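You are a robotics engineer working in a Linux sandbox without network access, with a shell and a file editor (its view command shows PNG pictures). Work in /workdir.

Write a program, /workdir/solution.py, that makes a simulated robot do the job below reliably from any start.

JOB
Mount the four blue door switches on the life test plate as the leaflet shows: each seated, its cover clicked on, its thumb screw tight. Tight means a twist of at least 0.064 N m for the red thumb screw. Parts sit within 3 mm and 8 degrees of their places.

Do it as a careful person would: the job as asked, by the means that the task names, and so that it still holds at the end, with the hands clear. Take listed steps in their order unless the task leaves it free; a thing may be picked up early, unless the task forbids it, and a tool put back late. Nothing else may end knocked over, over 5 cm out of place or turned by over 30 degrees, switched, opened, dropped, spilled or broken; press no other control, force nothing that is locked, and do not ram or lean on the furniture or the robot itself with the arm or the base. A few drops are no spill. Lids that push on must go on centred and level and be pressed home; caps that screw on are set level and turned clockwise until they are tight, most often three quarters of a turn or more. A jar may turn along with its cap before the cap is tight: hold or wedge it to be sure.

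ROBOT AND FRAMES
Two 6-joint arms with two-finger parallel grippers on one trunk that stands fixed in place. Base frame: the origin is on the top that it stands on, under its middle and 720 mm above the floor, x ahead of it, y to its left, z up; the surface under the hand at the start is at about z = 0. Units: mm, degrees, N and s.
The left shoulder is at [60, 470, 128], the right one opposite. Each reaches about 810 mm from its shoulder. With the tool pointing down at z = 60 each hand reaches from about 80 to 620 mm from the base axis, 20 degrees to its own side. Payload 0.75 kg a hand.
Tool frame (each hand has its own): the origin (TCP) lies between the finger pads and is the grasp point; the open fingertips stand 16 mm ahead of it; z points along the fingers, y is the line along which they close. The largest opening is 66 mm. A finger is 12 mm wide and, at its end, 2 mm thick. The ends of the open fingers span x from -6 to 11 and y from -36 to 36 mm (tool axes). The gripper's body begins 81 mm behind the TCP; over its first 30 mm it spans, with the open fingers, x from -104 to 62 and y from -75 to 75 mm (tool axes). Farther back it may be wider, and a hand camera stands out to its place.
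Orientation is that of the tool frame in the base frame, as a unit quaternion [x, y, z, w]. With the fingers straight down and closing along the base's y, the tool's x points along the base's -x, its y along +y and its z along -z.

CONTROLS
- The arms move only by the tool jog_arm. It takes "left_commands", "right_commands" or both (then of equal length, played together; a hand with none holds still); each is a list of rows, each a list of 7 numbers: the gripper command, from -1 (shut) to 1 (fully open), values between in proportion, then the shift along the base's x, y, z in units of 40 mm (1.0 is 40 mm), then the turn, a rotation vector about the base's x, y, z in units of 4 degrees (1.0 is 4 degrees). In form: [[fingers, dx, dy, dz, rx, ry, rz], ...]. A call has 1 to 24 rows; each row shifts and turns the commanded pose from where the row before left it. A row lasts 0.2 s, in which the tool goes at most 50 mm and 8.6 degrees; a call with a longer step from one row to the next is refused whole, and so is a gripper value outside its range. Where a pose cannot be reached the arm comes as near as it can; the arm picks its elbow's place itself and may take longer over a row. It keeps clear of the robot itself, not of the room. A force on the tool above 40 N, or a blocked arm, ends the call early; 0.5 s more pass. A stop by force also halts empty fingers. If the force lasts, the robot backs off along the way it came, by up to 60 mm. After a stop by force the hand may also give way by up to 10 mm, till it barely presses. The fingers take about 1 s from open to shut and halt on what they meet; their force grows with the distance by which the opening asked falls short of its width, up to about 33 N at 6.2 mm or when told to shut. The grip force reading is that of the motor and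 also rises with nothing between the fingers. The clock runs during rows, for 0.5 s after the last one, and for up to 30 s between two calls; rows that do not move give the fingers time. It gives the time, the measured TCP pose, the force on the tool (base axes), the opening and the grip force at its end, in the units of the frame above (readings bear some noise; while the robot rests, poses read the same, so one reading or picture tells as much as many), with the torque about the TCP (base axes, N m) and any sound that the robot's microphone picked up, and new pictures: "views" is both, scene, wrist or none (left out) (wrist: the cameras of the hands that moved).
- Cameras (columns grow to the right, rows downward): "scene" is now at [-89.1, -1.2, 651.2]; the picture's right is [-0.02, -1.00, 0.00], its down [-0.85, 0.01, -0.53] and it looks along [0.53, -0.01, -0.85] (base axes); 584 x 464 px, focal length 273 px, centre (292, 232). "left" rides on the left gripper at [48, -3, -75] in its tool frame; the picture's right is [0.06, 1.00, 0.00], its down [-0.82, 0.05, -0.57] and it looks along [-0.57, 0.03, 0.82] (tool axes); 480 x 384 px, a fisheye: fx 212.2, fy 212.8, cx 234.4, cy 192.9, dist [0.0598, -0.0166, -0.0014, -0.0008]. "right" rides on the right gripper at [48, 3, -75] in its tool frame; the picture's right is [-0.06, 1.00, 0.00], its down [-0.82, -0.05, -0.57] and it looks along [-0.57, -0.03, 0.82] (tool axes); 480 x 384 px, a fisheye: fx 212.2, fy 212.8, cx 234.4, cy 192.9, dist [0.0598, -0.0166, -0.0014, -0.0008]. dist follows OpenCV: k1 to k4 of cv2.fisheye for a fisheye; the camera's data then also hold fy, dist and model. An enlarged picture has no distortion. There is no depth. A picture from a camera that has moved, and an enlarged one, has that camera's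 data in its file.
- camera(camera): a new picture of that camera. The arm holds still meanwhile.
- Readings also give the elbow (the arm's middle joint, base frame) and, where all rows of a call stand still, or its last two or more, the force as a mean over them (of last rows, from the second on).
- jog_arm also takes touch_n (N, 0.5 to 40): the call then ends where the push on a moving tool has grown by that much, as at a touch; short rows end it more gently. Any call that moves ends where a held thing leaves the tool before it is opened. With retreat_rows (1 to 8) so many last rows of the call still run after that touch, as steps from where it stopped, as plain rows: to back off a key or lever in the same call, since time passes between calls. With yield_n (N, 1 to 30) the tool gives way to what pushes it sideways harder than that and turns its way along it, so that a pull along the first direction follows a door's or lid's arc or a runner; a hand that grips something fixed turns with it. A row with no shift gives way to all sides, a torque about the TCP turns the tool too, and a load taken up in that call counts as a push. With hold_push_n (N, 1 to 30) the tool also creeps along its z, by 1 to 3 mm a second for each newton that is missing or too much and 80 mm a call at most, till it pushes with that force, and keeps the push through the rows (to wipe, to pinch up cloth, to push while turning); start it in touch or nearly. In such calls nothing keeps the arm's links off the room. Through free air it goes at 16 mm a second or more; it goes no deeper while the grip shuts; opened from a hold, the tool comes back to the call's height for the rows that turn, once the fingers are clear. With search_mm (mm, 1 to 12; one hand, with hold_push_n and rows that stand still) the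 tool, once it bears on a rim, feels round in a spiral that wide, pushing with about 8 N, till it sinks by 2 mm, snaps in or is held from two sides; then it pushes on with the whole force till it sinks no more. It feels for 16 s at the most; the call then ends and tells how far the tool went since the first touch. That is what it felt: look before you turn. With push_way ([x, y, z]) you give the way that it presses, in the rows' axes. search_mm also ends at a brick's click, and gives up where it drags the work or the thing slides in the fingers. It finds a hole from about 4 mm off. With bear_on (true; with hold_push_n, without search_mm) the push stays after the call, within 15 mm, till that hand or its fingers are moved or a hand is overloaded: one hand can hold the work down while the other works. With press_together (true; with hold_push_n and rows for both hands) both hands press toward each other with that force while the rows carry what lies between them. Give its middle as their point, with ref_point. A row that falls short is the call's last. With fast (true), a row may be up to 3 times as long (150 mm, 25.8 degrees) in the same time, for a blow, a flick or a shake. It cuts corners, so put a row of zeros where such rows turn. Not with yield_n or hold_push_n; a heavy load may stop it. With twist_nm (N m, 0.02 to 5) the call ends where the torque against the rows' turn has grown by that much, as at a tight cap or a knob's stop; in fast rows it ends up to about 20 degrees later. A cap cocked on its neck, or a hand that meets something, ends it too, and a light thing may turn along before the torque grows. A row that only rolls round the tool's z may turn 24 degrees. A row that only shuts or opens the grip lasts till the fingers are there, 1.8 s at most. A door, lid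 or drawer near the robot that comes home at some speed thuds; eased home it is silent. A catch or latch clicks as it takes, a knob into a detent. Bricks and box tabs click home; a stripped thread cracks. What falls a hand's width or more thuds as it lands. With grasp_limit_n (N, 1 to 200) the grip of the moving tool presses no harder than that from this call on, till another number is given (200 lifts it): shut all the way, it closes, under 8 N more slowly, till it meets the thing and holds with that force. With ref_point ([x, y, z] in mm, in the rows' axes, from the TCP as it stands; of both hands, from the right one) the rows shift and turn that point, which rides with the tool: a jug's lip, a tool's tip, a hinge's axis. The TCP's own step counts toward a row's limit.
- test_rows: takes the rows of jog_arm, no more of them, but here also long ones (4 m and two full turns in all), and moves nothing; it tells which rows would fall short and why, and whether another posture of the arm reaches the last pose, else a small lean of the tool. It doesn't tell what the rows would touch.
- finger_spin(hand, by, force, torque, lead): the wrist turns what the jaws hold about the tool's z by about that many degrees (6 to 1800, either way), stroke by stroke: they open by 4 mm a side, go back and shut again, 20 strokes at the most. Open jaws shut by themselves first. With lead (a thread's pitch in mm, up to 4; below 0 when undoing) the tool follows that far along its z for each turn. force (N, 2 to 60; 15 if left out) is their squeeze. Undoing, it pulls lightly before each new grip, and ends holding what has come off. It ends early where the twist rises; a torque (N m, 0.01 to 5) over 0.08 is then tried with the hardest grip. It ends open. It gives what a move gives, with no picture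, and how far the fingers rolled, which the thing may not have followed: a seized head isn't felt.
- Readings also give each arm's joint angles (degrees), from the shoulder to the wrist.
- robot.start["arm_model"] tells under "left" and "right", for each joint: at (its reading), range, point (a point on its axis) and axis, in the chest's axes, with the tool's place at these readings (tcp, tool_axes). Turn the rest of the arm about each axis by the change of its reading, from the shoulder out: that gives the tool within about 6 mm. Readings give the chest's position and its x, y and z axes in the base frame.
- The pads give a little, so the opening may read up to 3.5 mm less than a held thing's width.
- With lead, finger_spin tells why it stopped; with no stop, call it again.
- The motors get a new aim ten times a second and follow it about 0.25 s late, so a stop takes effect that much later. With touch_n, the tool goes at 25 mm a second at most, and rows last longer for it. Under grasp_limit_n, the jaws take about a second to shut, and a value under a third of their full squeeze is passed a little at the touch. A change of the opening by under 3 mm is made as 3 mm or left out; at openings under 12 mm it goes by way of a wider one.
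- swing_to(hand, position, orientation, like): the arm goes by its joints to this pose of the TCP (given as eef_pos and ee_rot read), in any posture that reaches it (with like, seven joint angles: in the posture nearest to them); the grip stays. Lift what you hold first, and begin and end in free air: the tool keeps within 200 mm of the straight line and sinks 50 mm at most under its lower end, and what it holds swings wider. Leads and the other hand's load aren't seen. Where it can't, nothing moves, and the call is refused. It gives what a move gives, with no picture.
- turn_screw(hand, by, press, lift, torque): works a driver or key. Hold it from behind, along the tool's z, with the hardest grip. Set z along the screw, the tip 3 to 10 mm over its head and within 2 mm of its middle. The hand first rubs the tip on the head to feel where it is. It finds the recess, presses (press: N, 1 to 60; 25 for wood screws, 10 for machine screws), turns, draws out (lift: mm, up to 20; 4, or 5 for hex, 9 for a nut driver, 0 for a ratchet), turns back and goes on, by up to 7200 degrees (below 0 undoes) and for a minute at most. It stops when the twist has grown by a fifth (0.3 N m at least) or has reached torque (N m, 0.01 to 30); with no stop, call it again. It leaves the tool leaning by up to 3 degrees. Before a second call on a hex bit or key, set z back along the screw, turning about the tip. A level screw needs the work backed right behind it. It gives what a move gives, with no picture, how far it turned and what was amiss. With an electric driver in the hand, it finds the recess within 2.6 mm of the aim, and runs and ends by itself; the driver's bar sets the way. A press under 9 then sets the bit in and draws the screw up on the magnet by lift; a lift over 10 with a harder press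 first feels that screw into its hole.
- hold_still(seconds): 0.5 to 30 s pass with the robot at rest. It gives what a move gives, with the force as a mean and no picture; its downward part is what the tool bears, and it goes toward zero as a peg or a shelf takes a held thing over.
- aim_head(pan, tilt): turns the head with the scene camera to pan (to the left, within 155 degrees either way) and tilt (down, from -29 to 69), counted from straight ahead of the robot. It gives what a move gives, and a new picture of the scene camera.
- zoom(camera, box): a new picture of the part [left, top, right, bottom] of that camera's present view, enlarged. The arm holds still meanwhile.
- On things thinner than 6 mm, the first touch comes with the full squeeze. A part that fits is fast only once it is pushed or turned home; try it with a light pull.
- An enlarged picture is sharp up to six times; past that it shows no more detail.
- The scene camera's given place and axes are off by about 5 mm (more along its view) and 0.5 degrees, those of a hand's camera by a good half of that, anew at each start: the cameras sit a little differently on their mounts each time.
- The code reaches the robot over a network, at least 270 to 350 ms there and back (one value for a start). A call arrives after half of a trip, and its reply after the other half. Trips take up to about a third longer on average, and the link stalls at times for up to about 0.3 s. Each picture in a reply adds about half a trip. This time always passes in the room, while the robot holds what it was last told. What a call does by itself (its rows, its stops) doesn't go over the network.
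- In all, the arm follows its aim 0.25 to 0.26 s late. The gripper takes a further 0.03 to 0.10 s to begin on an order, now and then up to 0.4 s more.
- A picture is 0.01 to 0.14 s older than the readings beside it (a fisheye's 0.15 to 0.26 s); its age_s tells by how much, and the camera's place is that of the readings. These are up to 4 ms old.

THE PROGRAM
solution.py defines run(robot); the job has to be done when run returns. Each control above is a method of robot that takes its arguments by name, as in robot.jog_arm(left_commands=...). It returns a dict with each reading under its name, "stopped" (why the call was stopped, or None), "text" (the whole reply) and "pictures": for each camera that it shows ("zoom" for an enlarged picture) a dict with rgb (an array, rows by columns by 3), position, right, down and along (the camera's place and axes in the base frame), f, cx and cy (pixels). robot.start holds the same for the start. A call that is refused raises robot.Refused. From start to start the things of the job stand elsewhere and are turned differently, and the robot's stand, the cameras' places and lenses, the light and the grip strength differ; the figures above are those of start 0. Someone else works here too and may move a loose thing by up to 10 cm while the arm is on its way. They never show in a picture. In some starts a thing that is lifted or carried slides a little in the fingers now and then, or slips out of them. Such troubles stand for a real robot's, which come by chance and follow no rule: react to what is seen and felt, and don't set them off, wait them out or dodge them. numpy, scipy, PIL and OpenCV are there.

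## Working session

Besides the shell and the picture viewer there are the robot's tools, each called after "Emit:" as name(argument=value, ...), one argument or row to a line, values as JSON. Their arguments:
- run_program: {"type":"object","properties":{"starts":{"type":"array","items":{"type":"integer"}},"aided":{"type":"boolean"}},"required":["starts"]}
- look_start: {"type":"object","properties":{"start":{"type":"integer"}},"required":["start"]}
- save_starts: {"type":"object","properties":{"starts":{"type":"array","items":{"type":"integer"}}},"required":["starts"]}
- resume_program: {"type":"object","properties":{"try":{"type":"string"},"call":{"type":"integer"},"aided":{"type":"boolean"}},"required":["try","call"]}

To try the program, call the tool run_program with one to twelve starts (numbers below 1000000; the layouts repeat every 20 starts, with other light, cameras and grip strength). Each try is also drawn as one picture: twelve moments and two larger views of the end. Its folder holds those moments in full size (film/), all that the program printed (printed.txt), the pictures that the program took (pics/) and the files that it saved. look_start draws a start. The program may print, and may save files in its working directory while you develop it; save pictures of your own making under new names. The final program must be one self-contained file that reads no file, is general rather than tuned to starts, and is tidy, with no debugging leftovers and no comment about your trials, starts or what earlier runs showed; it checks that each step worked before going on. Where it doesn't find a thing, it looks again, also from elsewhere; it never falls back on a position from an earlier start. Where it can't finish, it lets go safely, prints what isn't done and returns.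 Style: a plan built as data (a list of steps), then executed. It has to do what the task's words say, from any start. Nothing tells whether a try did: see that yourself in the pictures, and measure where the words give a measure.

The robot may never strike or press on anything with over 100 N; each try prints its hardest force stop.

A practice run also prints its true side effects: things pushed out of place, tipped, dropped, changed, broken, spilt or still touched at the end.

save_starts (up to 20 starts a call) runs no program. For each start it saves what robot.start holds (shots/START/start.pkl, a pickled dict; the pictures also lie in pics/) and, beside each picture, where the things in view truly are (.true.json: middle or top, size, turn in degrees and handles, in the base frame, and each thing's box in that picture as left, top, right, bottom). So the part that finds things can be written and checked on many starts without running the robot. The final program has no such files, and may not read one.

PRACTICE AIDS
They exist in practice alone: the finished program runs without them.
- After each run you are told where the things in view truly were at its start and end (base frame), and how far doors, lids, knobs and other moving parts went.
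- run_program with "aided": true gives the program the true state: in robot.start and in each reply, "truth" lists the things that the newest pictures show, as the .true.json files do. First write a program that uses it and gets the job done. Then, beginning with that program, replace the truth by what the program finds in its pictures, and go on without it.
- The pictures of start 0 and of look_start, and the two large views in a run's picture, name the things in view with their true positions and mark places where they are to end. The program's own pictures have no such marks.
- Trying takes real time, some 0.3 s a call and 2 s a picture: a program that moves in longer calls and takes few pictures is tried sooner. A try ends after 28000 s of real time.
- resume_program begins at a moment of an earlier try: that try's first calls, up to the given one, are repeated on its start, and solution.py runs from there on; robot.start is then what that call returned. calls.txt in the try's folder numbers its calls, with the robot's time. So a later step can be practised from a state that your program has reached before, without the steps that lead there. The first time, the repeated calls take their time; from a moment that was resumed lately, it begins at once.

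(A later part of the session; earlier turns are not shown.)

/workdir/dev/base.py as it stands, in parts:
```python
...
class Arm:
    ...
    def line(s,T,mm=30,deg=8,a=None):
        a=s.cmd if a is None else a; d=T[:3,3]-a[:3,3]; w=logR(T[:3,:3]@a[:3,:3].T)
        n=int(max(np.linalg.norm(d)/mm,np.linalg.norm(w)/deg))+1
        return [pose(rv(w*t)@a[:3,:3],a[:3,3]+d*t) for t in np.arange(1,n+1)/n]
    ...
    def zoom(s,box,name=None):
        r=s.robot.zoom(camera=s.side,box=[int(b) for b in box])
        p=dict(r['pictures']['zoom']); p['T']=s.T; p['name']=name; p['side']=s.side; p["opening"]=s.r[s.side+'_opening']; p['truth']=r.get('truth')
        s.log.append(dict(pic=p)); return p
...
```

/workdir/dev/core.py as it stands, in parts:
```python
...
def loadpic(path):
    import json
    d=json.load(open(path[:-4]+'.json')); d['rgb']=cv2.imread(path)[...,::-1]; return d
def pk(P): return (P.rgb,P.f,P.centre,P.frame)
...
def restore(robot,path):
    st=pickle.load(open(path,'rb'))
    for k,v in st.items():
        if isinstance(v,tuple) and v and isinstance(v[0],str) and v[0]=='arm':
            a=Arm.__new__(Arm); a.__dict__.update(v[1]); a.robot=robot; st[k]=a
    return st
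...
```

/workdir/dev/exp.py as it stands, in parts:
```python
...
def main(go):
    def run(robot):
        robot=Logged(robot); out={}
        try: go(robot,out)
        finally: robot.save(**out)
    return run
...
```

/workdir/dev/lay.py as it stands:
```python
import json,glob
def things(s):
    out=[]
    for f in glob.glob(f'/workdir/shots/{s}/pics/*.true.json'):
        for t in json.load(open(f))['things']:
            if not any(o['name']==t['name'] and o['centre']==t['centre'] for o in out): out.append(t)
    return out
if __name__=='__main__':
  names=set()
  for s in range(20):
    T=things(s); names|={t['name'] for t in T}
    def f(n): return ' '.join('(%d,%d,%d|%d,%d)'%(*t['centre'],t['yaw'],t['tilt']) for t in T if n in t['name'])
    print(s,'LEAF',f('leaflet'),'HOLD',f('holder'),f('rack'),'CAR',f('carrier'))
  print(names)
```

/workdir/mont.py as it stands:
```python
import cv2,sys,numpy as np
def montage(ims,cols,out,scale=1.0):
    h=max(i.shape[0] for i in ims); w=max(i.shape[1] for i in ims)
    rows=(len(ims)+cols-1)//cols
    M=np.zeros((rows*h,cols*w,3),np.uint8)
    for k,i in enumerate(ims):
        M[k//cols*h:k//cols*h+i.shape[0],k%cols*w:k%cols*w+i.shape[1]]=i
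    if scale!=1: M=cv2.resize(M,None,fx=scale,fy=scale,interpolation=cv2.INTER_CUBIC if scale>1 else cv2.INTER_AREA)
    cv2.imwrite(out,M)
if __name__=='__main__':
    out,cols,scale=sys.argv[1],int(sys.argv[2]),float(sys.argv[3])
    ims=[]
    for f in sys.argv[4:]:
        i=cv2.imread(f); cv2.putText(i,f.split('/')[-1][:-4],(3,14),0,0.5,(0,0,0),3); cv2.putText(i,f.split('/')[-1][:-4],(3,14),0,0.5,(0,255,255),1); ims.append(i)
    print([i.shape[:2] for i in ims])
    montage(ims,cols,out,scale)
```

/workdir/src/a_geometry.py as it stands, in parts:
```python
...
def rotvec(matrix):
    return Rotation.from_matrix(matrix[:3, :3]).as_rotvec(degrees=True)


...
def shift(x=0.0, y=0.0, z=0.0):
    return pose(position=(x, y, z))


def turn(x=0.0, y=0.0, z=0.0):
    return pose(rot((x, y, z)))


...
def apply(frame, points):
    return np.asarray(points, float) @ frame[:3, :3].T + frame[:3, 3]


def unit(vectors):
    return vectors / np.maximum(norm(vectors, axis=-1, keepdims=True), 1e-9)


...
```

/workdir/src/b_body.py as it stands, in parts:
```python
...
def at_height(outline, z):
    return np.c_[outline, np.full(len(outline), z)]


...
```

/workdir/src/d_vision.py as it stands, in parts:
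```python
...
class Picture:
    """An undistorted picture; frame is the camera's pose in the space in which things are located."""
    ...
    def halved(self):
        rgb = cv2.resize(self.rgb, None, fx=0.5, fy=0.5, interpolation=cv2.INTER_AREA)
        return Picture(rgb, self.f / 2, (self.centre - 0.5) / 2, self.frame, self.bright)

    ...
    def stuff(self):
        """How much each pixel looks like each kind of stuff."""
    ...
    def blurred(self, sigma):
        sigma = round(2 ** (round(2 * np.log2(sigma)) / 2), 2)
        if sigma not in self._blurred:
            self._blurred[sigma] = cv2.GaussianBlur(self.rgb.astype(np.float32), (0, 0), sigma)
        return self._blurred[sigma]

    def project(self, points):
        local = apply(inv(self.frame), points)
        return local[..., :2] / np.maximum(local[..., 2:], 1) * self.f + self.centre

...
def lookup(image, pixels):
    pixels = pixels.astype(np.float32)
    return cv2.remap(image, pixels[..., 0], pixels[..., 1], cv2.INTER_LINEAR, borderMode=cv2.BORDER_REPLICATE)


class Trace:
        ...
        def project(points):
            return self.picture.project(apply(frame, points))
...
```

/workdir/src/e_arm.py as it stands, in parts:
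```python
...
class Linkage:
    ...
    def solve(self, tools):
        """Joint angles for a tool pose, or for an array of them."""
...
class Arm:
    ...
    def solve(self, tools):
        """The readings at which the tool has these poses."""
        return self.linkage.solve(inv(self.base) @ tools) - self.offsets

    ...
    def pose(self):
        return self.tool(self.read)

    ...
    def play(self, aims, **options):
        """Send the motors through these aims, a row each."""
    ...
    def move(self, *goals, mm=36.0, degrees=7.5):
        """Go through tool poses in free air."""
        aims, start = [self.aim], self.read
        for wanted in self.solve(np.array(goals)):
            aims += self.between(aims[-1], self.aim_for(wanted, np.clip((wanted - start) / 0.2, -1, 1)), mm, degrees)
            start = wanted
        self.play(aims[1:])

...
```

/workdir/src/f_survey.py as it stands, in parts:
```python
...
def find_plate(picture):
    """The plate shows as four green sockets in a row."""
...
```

View /tmp/m.png

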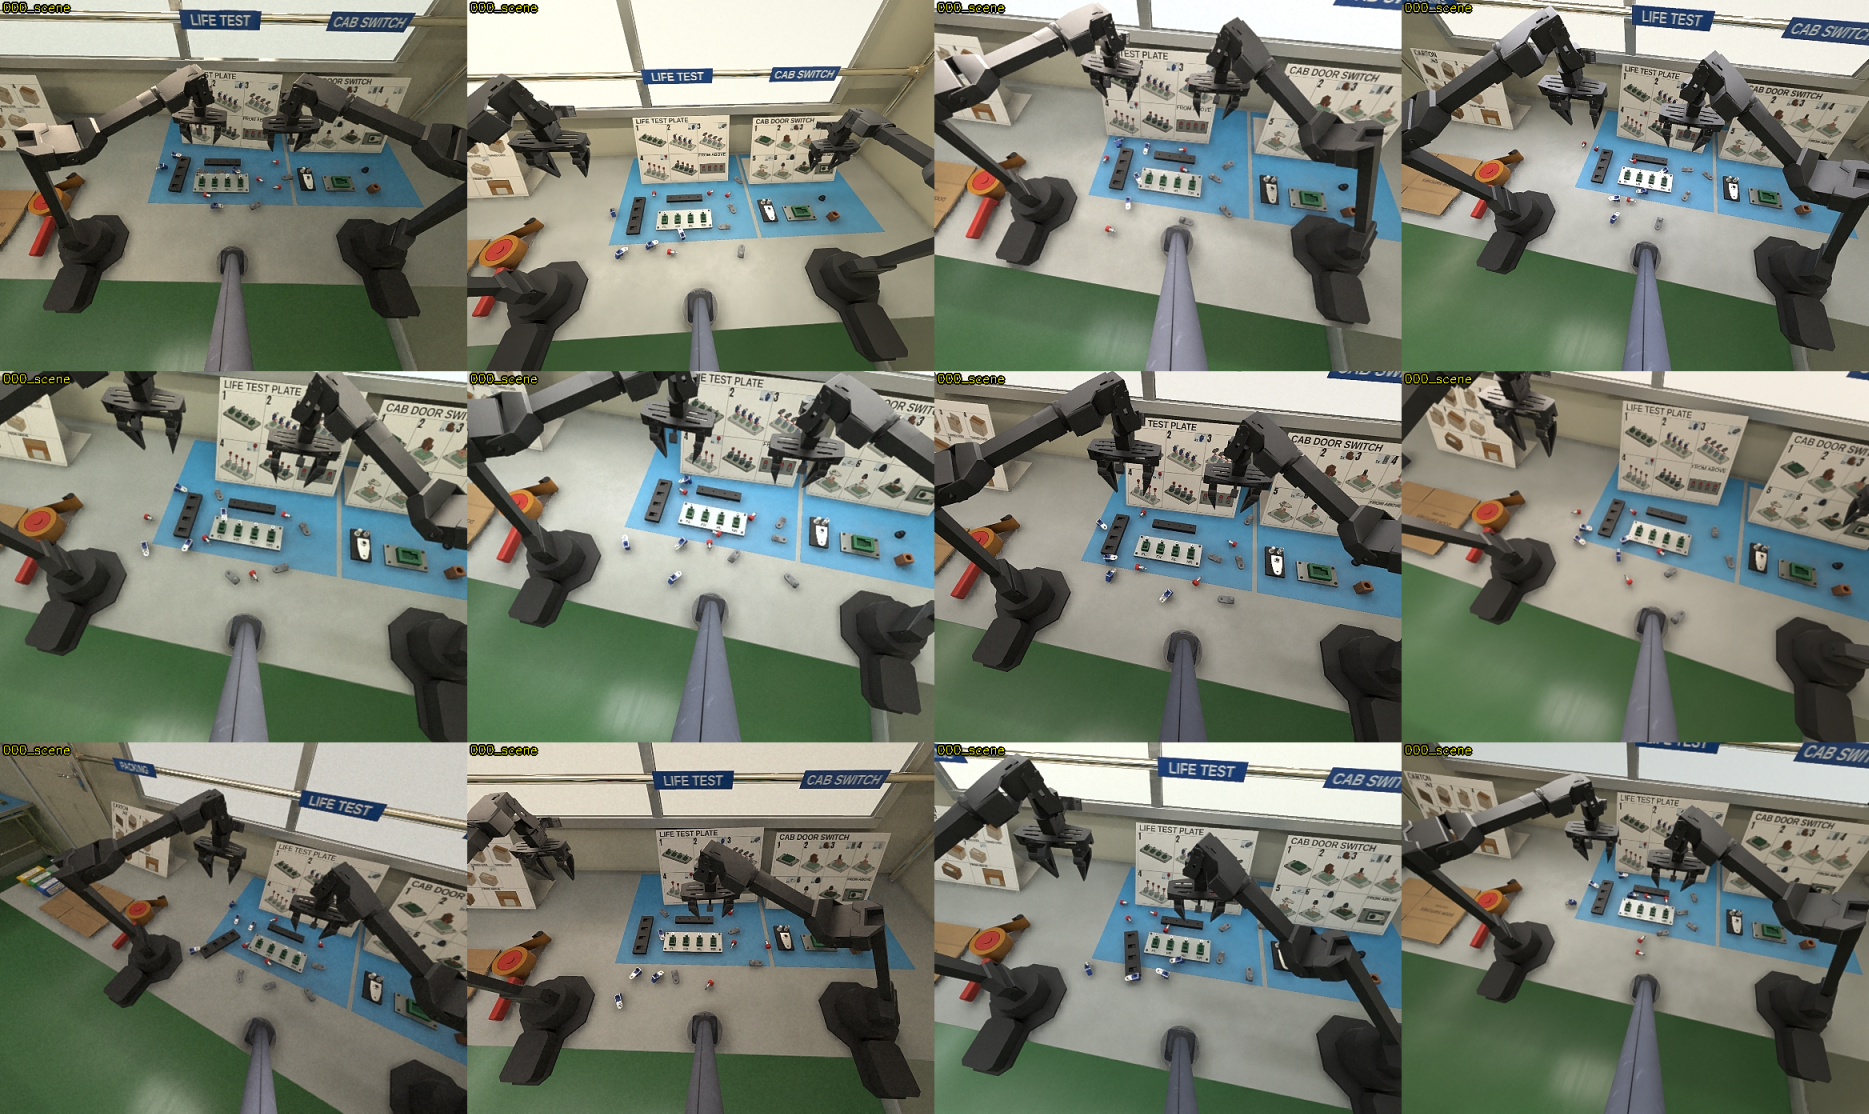

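View /workdir/runs/024_start0/film.png

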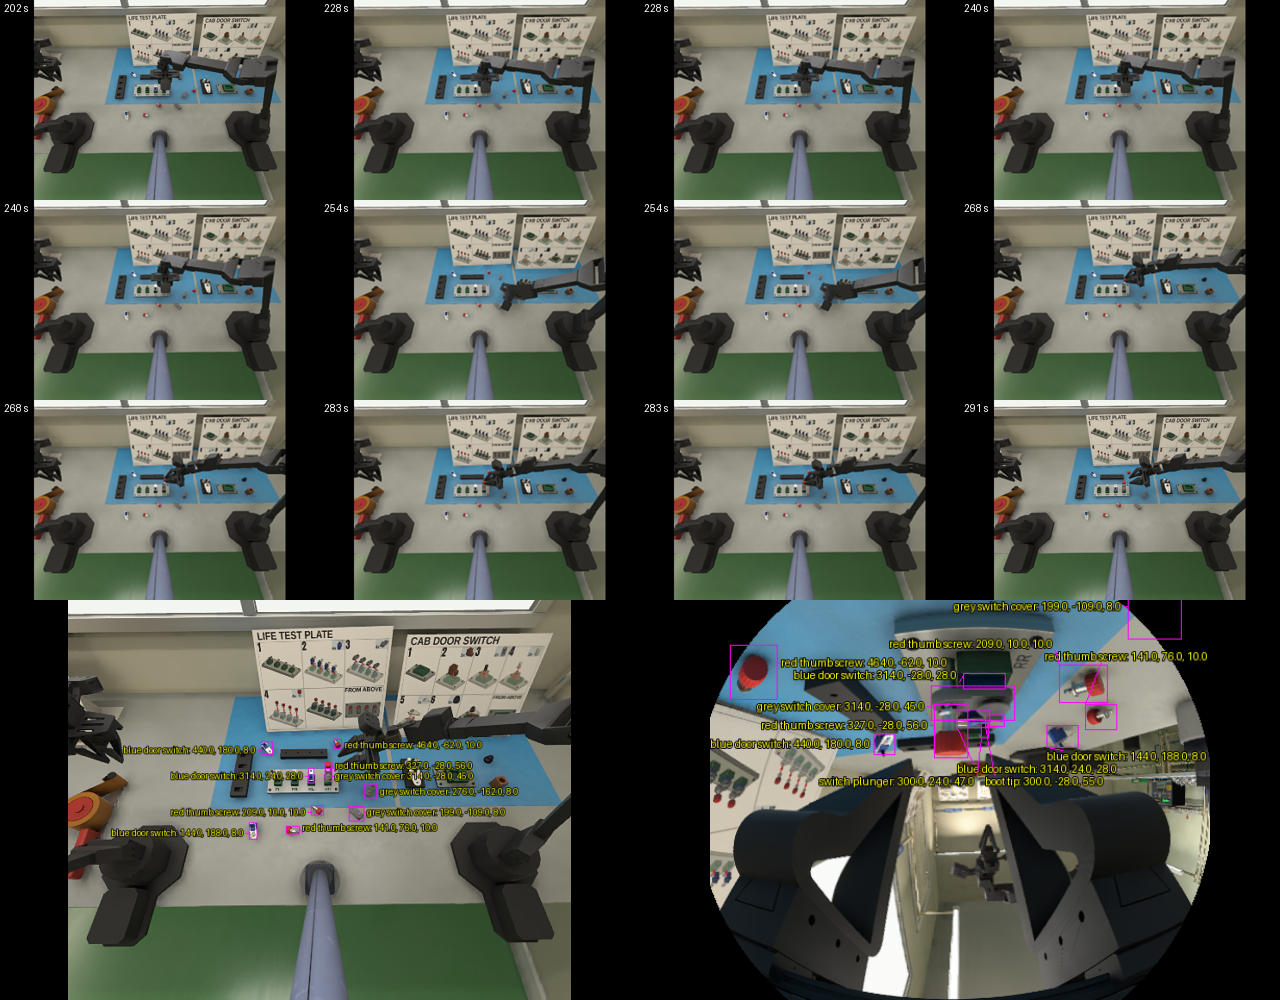

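```bash
cd /workdir; cat > solution.py <<'E'
import sys; sys.path.insert(0,'/workdir/dev')
from exp import *
def go(robot,out):
    s=restore(robot,'/workdir/runs/021_start0/cal.pkl'); L,R,F=s['L'],s['R'],s['F']
    A=L
    whole=Picture.of(robot.camera(camera='scene')['pictures']['scene']); eye=whole.frame[:3,3]
    c=np.array([230.,120,270]); los=unit(c-eye)
    z=unit(np.array([0,-1,-.5])-los*(los@[0,-1,-.5])); 
    out['v']=[]
    for k,(x,y) in enumerate([(np.cross(los,z),los),(los,np.cross(z,los)),(-los,np.cross(z,-los))]):
        T=pose(np.c_[x,y,z],c)@shift(z=90)
        print(A.solve(T))
        A.move(T); A.play([A.aim])
        px=whole.project(apply(A.pose,box(-130,130,-130,130,-230,30))); lo=np.clip(px.min(0),0,whole.size).astype(int); hi=np.clip(px.max(0),0,whole.size).astype(int)
        P=Picture.of(robot.zoom(camera='scene',box=[*lo.tolist(),*hi.tolist()])['pictures']['zoom'])
        out['v'].append((pk(P),A.pose,A.read,A.opening))
run=main(go)
E
```

```text
(no output)
```

Emit:
resume_program(
  try="021_start0",
  call=41,
)

```text
start 0: the program ran to its end; ended at 99 s after 11 calls; force stops 0; side effects: none; picture: runs/028_start0/film.png
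truly, at the start (base frame, mm): blue door switch middle [144.0, 188.0, 8.0], turned -172.0 degrees; blue door switch middle [338.0, 334.0, 14.0], turned 157.0 degrees; blue door switch middle [440.0, 180.0, 8.0], turned -134.0 degrees; blue door switch middle [181.0, 288.0, 8.0], turned 122.0 degrees; grey switch cover middle [349.0, -103.0, 8.0], turned -22.0 degrees; red thumb screw middle [464.0, -62.0, 10.0], turned 23.0 degrees; grey switch cover middle [199.0, -109.0, 8.0], turned 41.0 degrees; red thumb screw middle [313.0, -226.0, 10.0], turned -30.0 degrees; grey switch cover middle [422.0, -143.0, 8.0], turned -11.0 degrees; red thumb screw middle [141.0, 76.0, 10.0], turned -107.0 degrees; grey switch cover middle [276.0, -162.0, 8.0], turned -32.0 degrees; red thumb screw middle [209.0, 10.0, 10.0], turned 51.0 degrees; black rubber boot middle [388.0, -570.0, 11.0], turned -90.0 degrees; leaflet middle [587.0, -470.0, 133.0], turned -90.0 degrees; coil spring middle [373.0, -319.0, 23.0], turned -90.0 degrees; brown switch housing middle [290.0, -568.0, 18.0], turned -78.0 degrees
truly, at the end (base frame, mm): blue door switch middle [144.0, 188.0, 8.0], turned -172.0 degrees; blue door switch middle [338.0, 334.0, 14.0], turned 157.0 degrees; blue door switch middle [440.0, 180.0, 8.0], turned -134.0 degrees; blue door switch middle [181.0, 288.0, 8.0], turned 122.0 degrees; grey switch cover middle [349.0, -103.0, 8.0], turned -22.0 degrees; red thumb screw middle [464.0, -62.0, 10.0], turned 23.0 degrees; grey switch cover middle [199.0, -109.0, 8.0], turned 41.0 degrees; red thumb screw middle [313.0, -226.0, 10.0], turned -30.0 degrees; grey switch cover middle [422.0, -143.0, 8.0], turned -11.0 degrees; red thumb screw middle [141.0, 76.0,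 10.0], turned -107.0 degrees; grey switch cover middle [276.0, -162.0, 8.0], turned -32.0 degrees; red thumb screw middle [209.0, 10.0, 10.0], turned 51.0 degrees; brown switch housing middle [290.0, -568.0, 18.0], turned -78.0 degrees; switch plunger middle [147.0, 188.0, 32.0], slid to 0.0 (shut 0.0, open 8.0); boot tip middle [189.0, -118.0, 18.0], slid to 0.0 (shut 0.0, open 4.0); steel switch plate middle [314.0, -305.0, 21.0], turned -180.0 degrees
truly, parts that move: switch plunger slides from 0 (shut) to 8 (open) mm: 0 at the start, 0 to 0 on the way, 0 at the end; boot tip slides from 0 (shut) to 4 (open) mm: 0 at the start, 0 to 0 on the way, 0 at the end
[ 54.63  -5.   119.1   85.72  39.1  -51.49]
[  54.63   -5.    119.1    85.72   39.1  -141.49]
[ 54.63  -5.   119.1   85.72  39.1   38.51]
```

```bash
cd /workdir/dev; cat > hand1.py <<'E'
from core import *
V=pickle.load(open('/workdir/runs/028_start0/log.pkl','rb'))['v']
ims=[]
for k,(p,T,q,o) in enumerate(V[:2]):
    P=Picture(*p); s=2.2
    u,v=np.meshgrid(np.arange(-300,40,1/s),np.arange(-140,140,1/s))
    pts=np.stack([v,0*u,u],-1) if k==0 else np.stack([0*u,v,u],-1)
    im=lookup(P.rgb,P.project(apply(T,pts.reshape(-1,3))).reshape(*u.shape,2))
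    im=(255*(im/255.)**.6).astype(np.uint8)[...,::-1].copy()
    for z in range(-300,40,20):
        cv2.line(im,(int((z+300)*s),0),(int((z+300)*s),im.shape[0]),(0,200,0) if z%100 else (0,0,255),1); cv2.putText(im,str(z),(int((z+300)*s),12),0,.35,(255,0,0))
    for x in range(-140,140,20):
        cv2.line(im,(0,int((x+140)*s)),(im.shape[1],int((x+140)*s)),(0,200,0) if x%100 else (0,0,255),1); cv2.putText(im,str(x),(0,int((x+140)*s)),0,.35,(255,0,0))
    ims.append(im); print(apply(inv(T),P.frame[:3,3]))
cv2.imwrite('/tmp/h.png',np.hstack(ims))
E
python3 hand1.py
```

```text
[   0.32 -511.46  -91.61]
[-510.55    2.08  -89.59]
```

View /tmp/h.png

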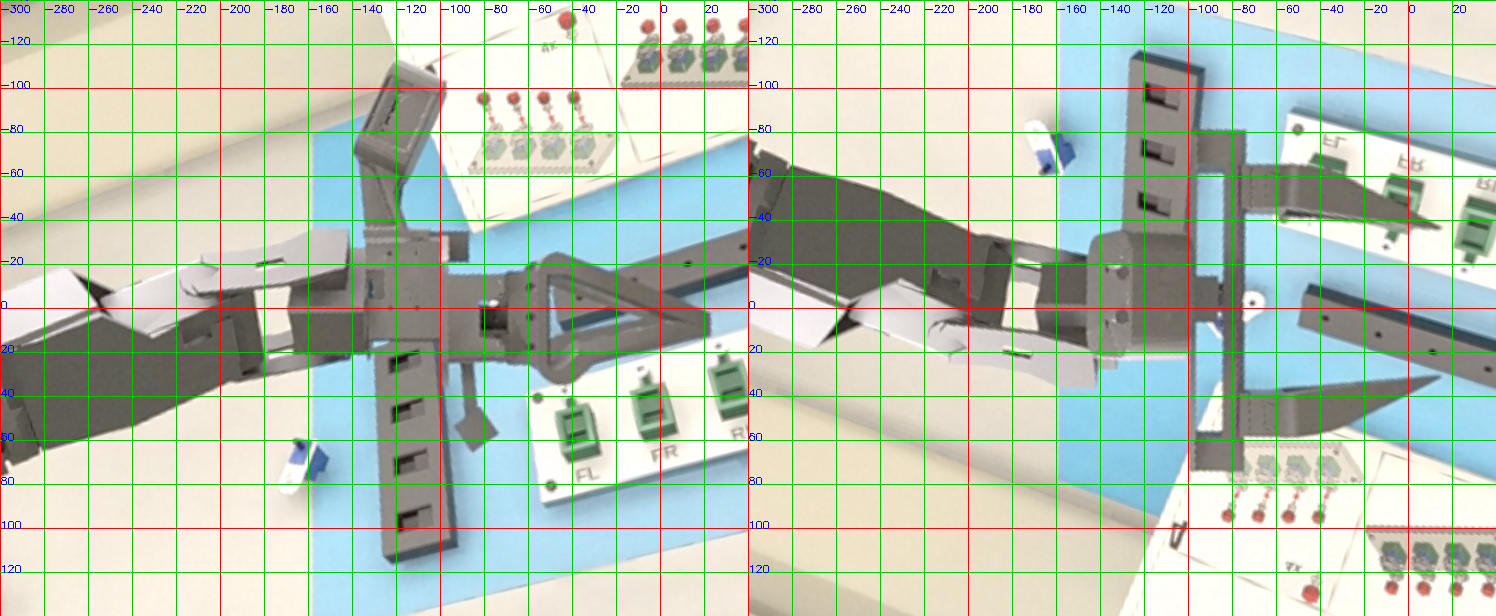

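```bash
cd /workdir/dev; cat > data.py <<'E'
from core import *
from lay import things
def bench(s):
    d=pickle.load(open('/workdir/runs/%s_start%d/log.pkl'%('012' if s==0 else '013',s),'rb'))
    b=d['bench']
    return Picture(*b) if isinstance(b,tuple) else Picture(b['rgb'],b['f'],b['centre'],b['frame'])
STARTS=(0,1,2,4,5,7,13,15,16)
if __name__=='__main__':
    for s in STARTS:
        P=bench(s); print(s,P.size,P.bright); cv2.imwrite(f'/tmp/b{s}.png',P.rgb[...,::-1])
E
python3 data.py; cd ..; python3 mont.py /tmp/m.png 2 0.55 /tmp/b{1,4,5,7,13,15}.png; python3 -c "
import pickle
s=pickle.load(open('shots/0/start.pkl','rb'));print([j['range'] for j in s['arm_model']['left']['joints']] if 'joints' in s['arm_model']['left'] else s['arm_model']['left'])"
```

```text
{'at': [27.36, -10.52, 0.0, 90.29, -0.08, 101.39, 27.18], 'range': [[-175.0, 175.0], [-104.0, 70.0], [0.0, 0.0], [2.0, 178.0], [-175.0, 175.0], [-105.0, 126.0], [-175.0, 175.0]], 'point': [[60.0, 470.0, -48.0], [60.0, 470.0, 0.0], [60.0, 470.0, 0.0], [63.4, 468.3, 305.9], [238.2, 377.8, 341.4], [325.6, 332.6, 359.1], [323.7, 333.7, 254.4]], 'axis': [[0.0, 0.0, -1.0], [0.4596, 0.8881, 0.0], [0.0, 0.0, 0.0], [0.4596, 0.8881, 0.0], [-0.874, 0.4523, -0.1776], [0.4594, 0.8883, 0.0015], [0.0173, -0.0106, 0.9998]], 'slides': [False, False, False, False, False, False, False], 'tcp': [322.2, 334.7, 159.4], 'tool_axes': [[-0.9999, 0.0019, 0.0165], [0.0021, 0.9999, 0.0106], [-0.0165, 0.0106, -0.9998]]}Traceback (most recent call last):
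  File "/workdir/dev/data.py", line 10, in <module>
    P=bench(s); print(s,P.size,P.bright); cv2.imwrite(f'/tmp/b{s}.png',P.rgb[...,::-1])
  File "/workdir/dev/data.py", line 6, in bench
    return Picture(*b) if isinstance(b,tuple) else Picture(b['rgb'],b['f'],b['centre'],b['frame'])
                                                                           ~^^^^^^^^^^
KeyError: 'centre'
[ WARN:0@0.011] global loadsave.cpp:275 findDecoder imread_('/tmp/b1.png'): can't open/read file: check file path/integrity
[ WARN:0@0.011] global loadsave.cpp:275 findDecoder imread_('/tmp/b4.png'): can't open/read file: check file path/integrity
[ WARN:0@0.011] global loadsave.cpp:275 findDecoder imread_('/tmp/b5.png'): can't open/read file: check file path/integrity
[ WARN:0@0.011] global loadsave.cpp:275 findDecoder imread_('/tmp/b7.png'): can't open/read file: check file path/integrity
[ WARN:0@0.011] global loadsave.cpp:275 findDecoder imread_('/tmp/b13.png'): can't open/read file: check file path/integrity
[ WARN:0@0.011] global loadsave.cpp:275 findDecoder imread_('/tmp/b15.png'): can't open/read file: check file path/integrity
Traceback (most recent call last):
  File "/workdir/mont.py", line 15, in <module>
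    print([i.shape[:2] for i in ims])
           ^^^^^^^
AttributeError: 'NoneType' object has no attribute 'shape'
```

View /tmp/m.png

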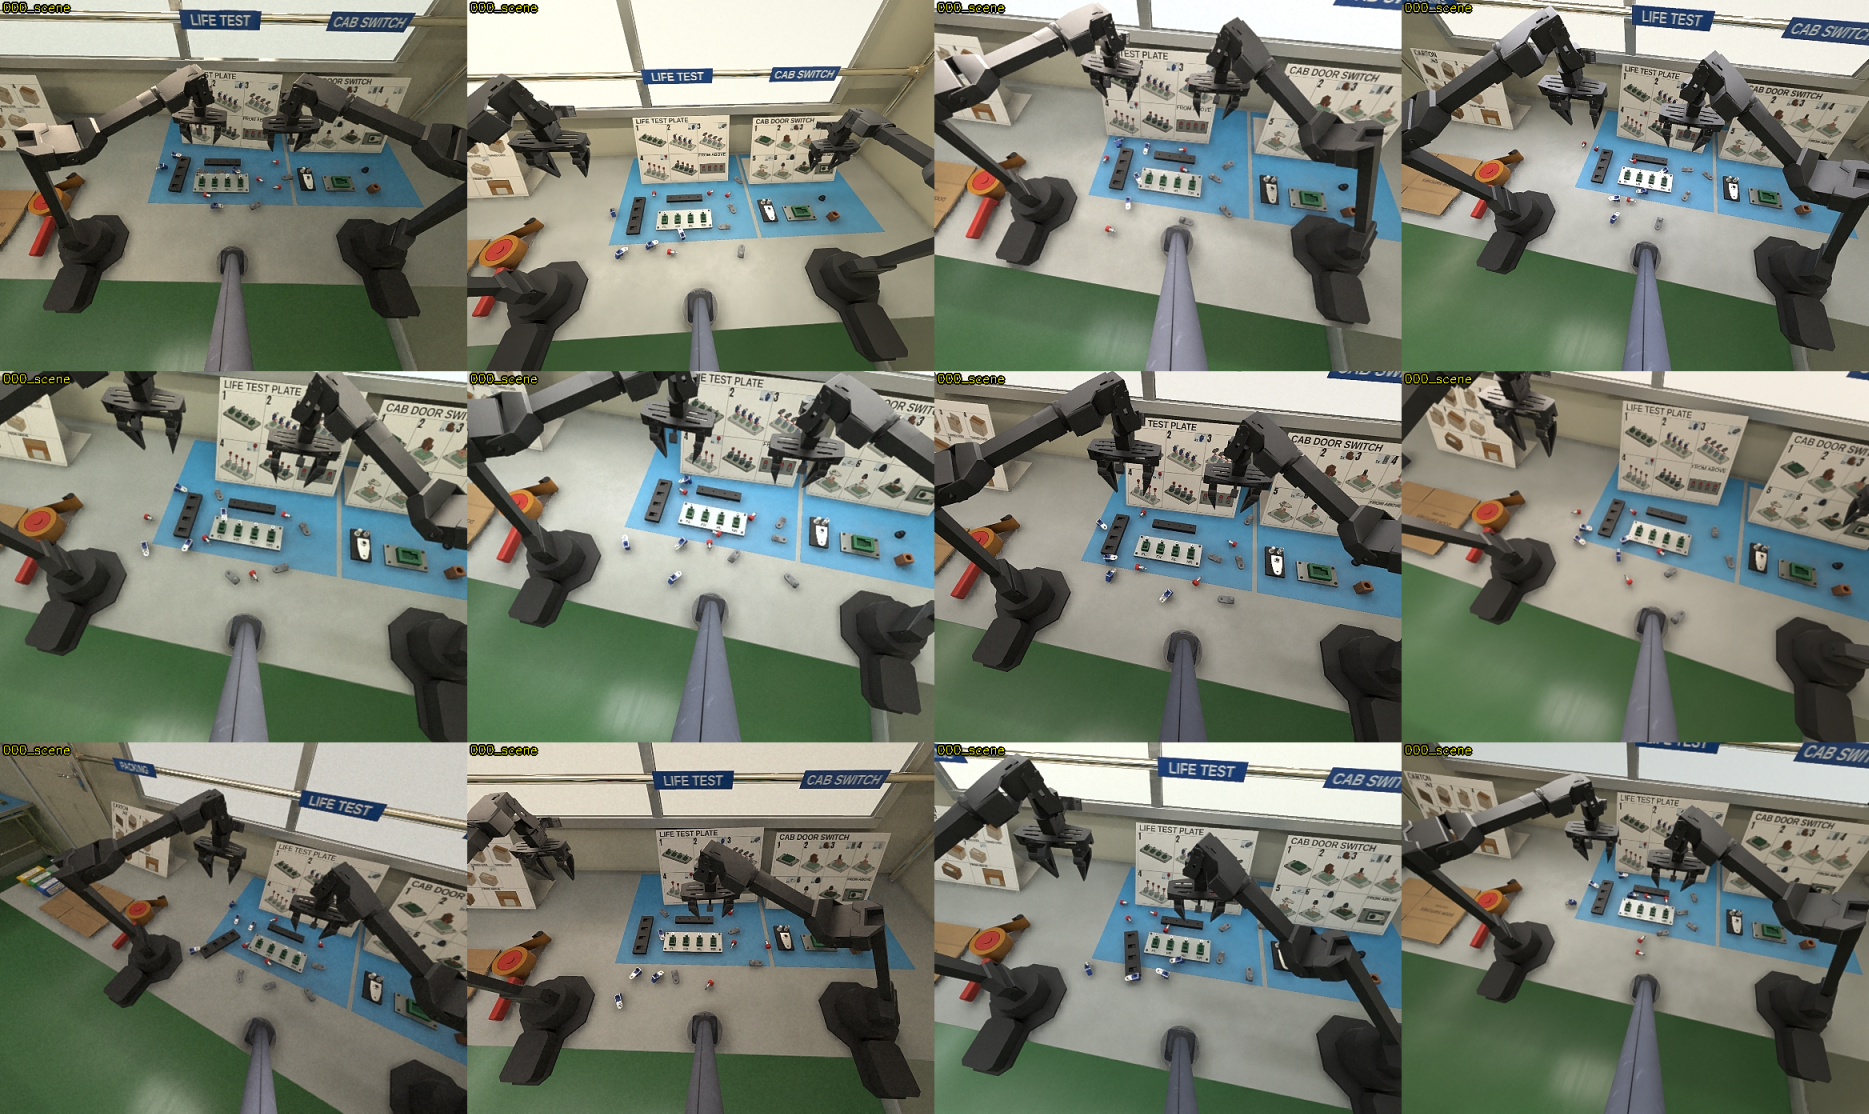

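```bash
cd /workdir/dev; sed -i "s/else Picture(b\['rgb'\],b\['f'\],b\['centre'\],b\['frame'\])/else Picture.of(b)/" data.py; python3 -c "
import pickle
b=pickle.load(open('/workdir/runs/012_start0/log.pkl','rb'))['bench']; print(b.keys())"; python3 data.py && cd .. && python3 mont.py /tmp/m2.png 2 0.55 /tmp/b{1,4,5,7,13,15}.png
```

```text
dict_keys(['position', 'right', 'down', 'along', 'f', 'cx', 'cy', 'age_s', 'rgb'])
0 [1712  870] 250.0
1 [1699  857] 154.0
2 [1699  859] 184.0
4 [1702  858] 184.0
5 [1705  857] 165.0
7 [1702  862] 156.0
13 [1703  860] 192.0
15 [1705  857] 194.0
16 [1704  860] 189.0
[(857, 1699), (858, 1702), (857, 1705), (862, 1702), (860, 1703), (857, 1705)]
```

View /tmp/m2.png

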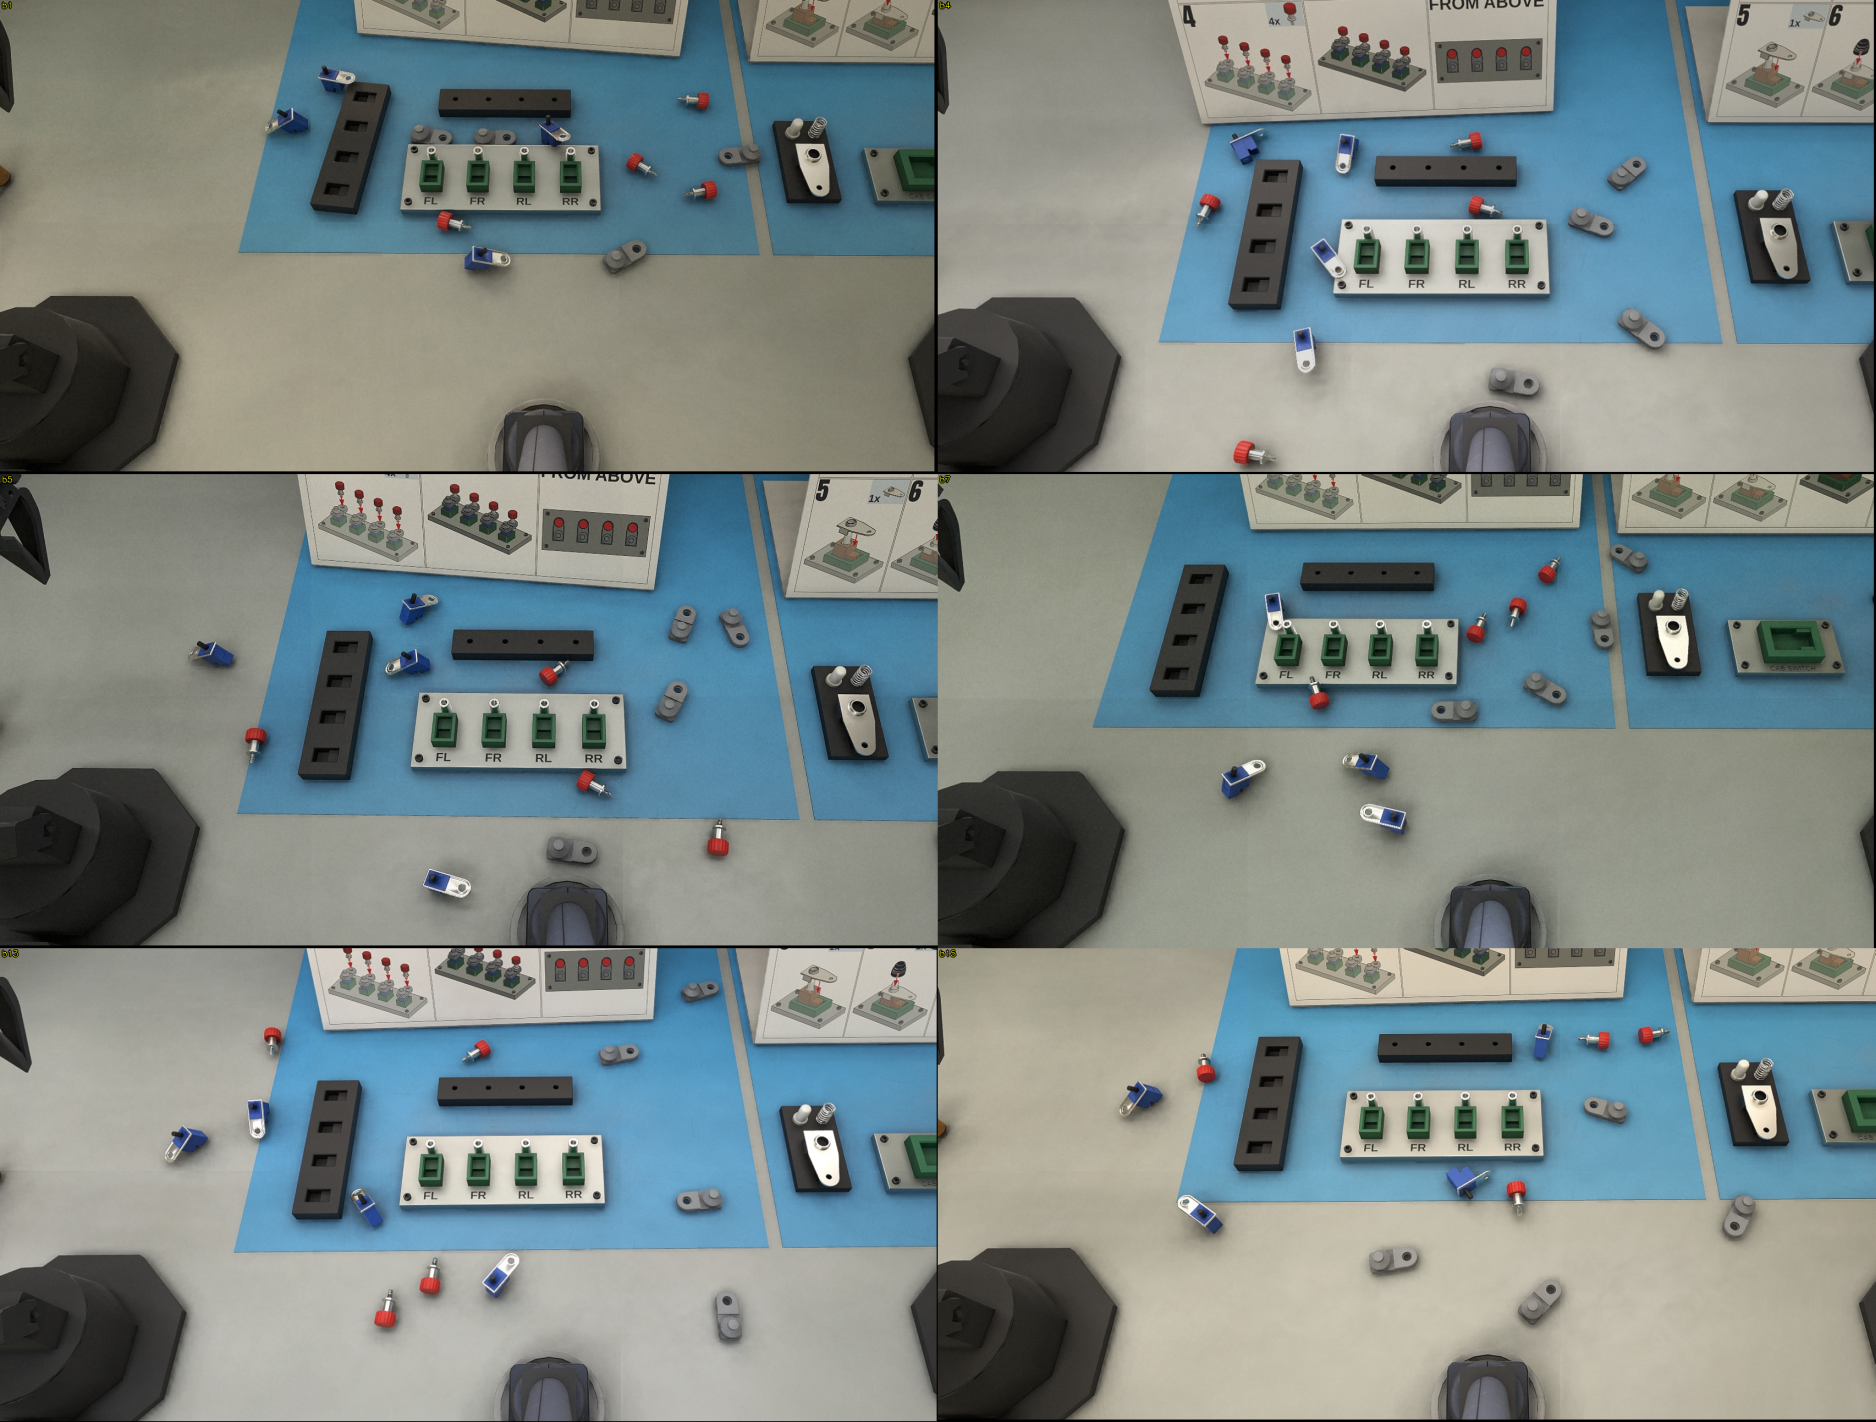

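```bash
cd /workdir/dev; cat > seg1.py <<'E'
from data import *
ims=[]
for s in (0,1,2,4,7,15):
    P=bench(s); h=P.halved(); g=h.blurred(1.0).mean(2)
    plain=(h.stuff[GREY]>.5)
    light=cv2.dilate(np.where(plain,g,0).astype(np.float32),np.ones((3,3)))
    ref=np.median(g[plain])
    lev=cv2.medianBlur(np.where(plain&(g>.6*ref),g,ref).astype(np.uint8),61).astype(np.float32)
    r=g/lev
    im=cv2.applyColorMap(np.clip(r*200,0,255).astype(np.uint8),cv2.COLORMAP_TURBO); im[~plain]=255
    ims.append(im[:425,100:800])
cv2.imwrite('/tmp/m2.png',np.vstack([np.hstack(ims[k:k+2]) for k in (0,2,4)]))
E
python3 seg1.py; ls /workdir/runs/013_start1/pics | head -20
```

```text
000_left.json
000_left.png
000_right.json
000_right.png
000_scene.json
000_scene.png
004_scene.json
004_scene.png
005_scene.json
005_scene.png
006_zoom.json
006_zoom.png
007_zoom.json
007_zoom.png
008_zoom.json
008_zoom.png
009_zoom.json
009_zoom.png
010_zoom.json
010_zoom.png
```

View /tmp/m2.png

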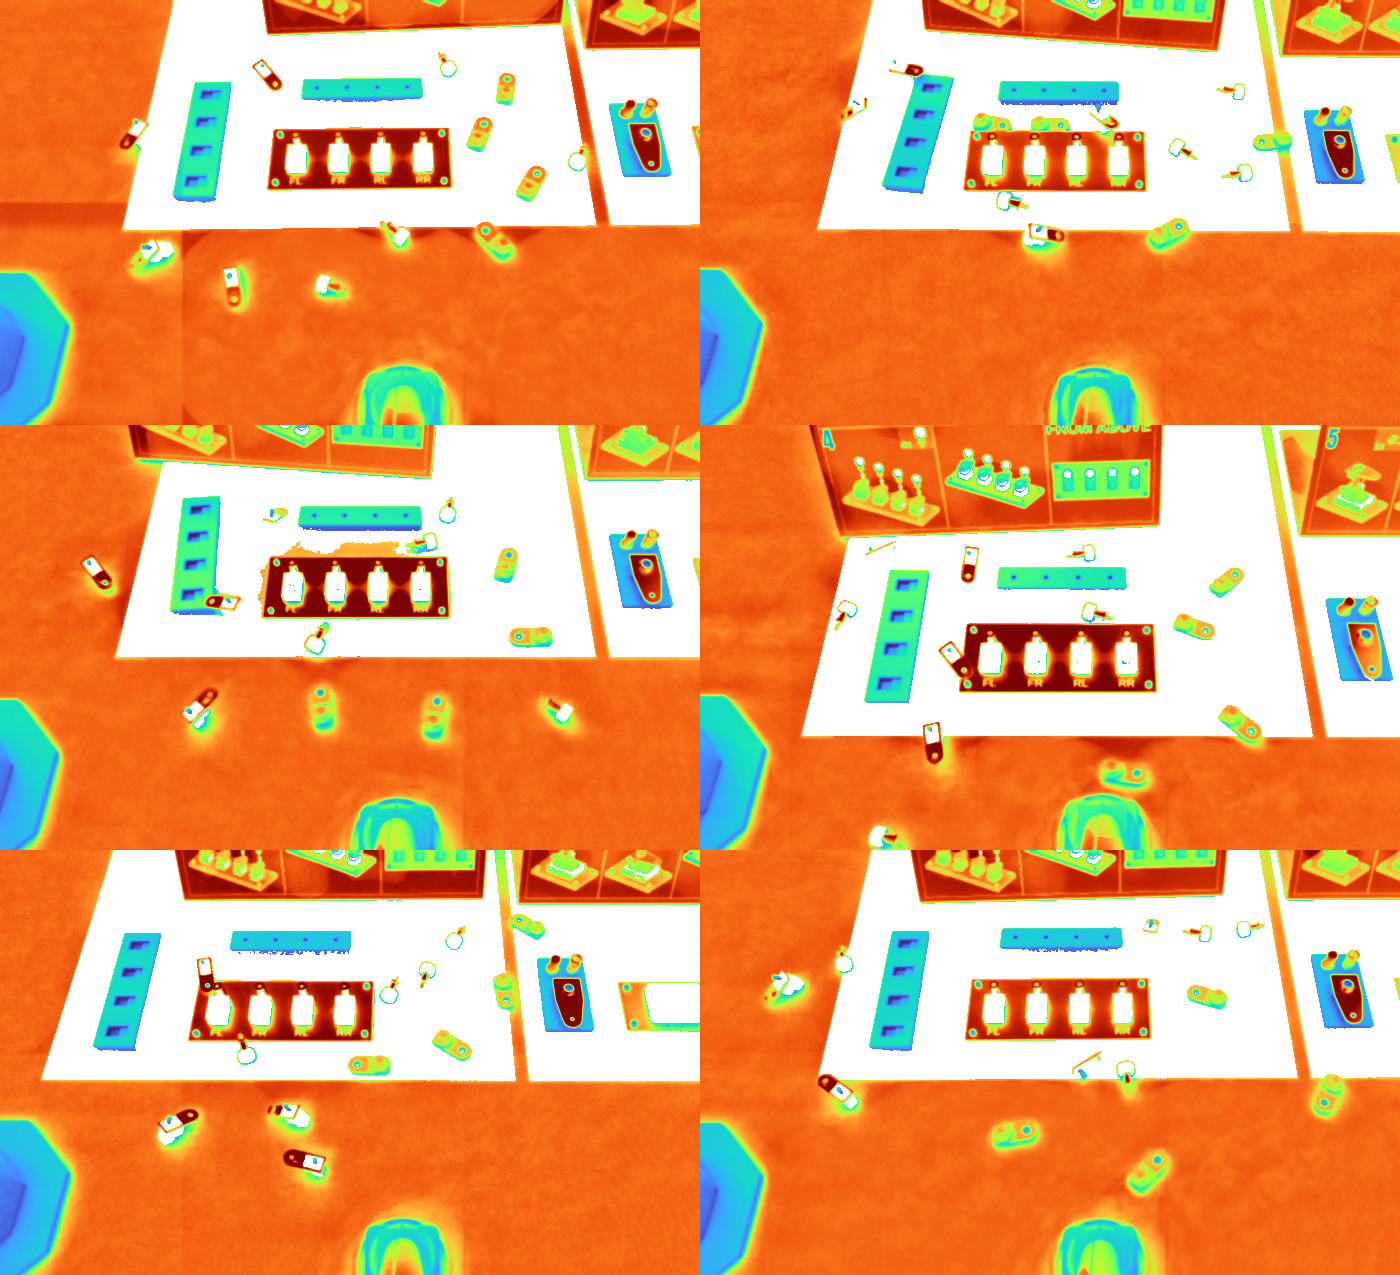

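```bash
cd /workdir/dev; cat > leaf1.py <<'E'
from data import *
ims=[]
for s,L in ((4,[(493,139,3)]),(16,[(537,-420,0)])):
    P=Picture.of(loadpic(f'/workdir/runs/013_start{s}/pics/005_scene.png'))
    B=bench(s); f=find_plate(B); true={4:(201,50),16:(251,100)}[s]
    fix=shift(*true)@inv(shift(*f.frame[:3,3])@turn(z=rotvec(f.frame)[2])); P.frame=fix@P.frame
    z=2.5; im=cv2.resize(P.rgb[...,::-1],None,fx=z,fy=z,interpolation=cv2.INTER_CUBIC)
    for x,y,a in L:
        for p in P.project(apply(shift(x,y)@turn(z=a),box(-96.5,96.5,-210,210,0,265))): cv2.circle(im,tuple(((p+.5)*z).astype(int)),3,(0,0,255),-1)
    for zz in (0,50,100,200,300):
        for p in P.project(at_height(arc(0,0,30 if zz else 55),zz)): cv2.circle(im,tuple(((p+.5)*z).astype(int)),1,(0,255,255),-1)
    for p in P.project(at_height(arc(60,470,110),0)): cv2.circle(im,tuple(((p+.5)*z).astype(int)),1,(0,255,255),-1)
    ims.append(im[60:1060,250:1200] if s==4 else im[60:1060,500:1450])
cv2.imwrite('/tmp/m2.png',np.hstack(ims))
E
python3 leaf1.py
```

```text
Traceback (most recent call last):
  File "/workdir/dev/leaf1.py", line 4, in <module>
    P=Picture.of(loadpic(f'/workdir/runs/013_start{s}/pics/005_scene.png'))
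                 ~~~~~~~^^^^^^^^^^^^^^^^^^^^^^^^^^^^^^^^^^^^^^^^^^^^^^^^^^
  File "/workdir/dev/core.py", line 26, in loadpic
    d=json.load(open(path[:-4]+'.json')); d['rgb']=cv2.imread(path)[...,::-1]; return d
                ~~~~^^^^^^^^^^^^^^^^^^^
FileNotFoundError: [Errno 2] No such file or directory: '/workdir/runs/013_start16/pics/005_scene.json'
```

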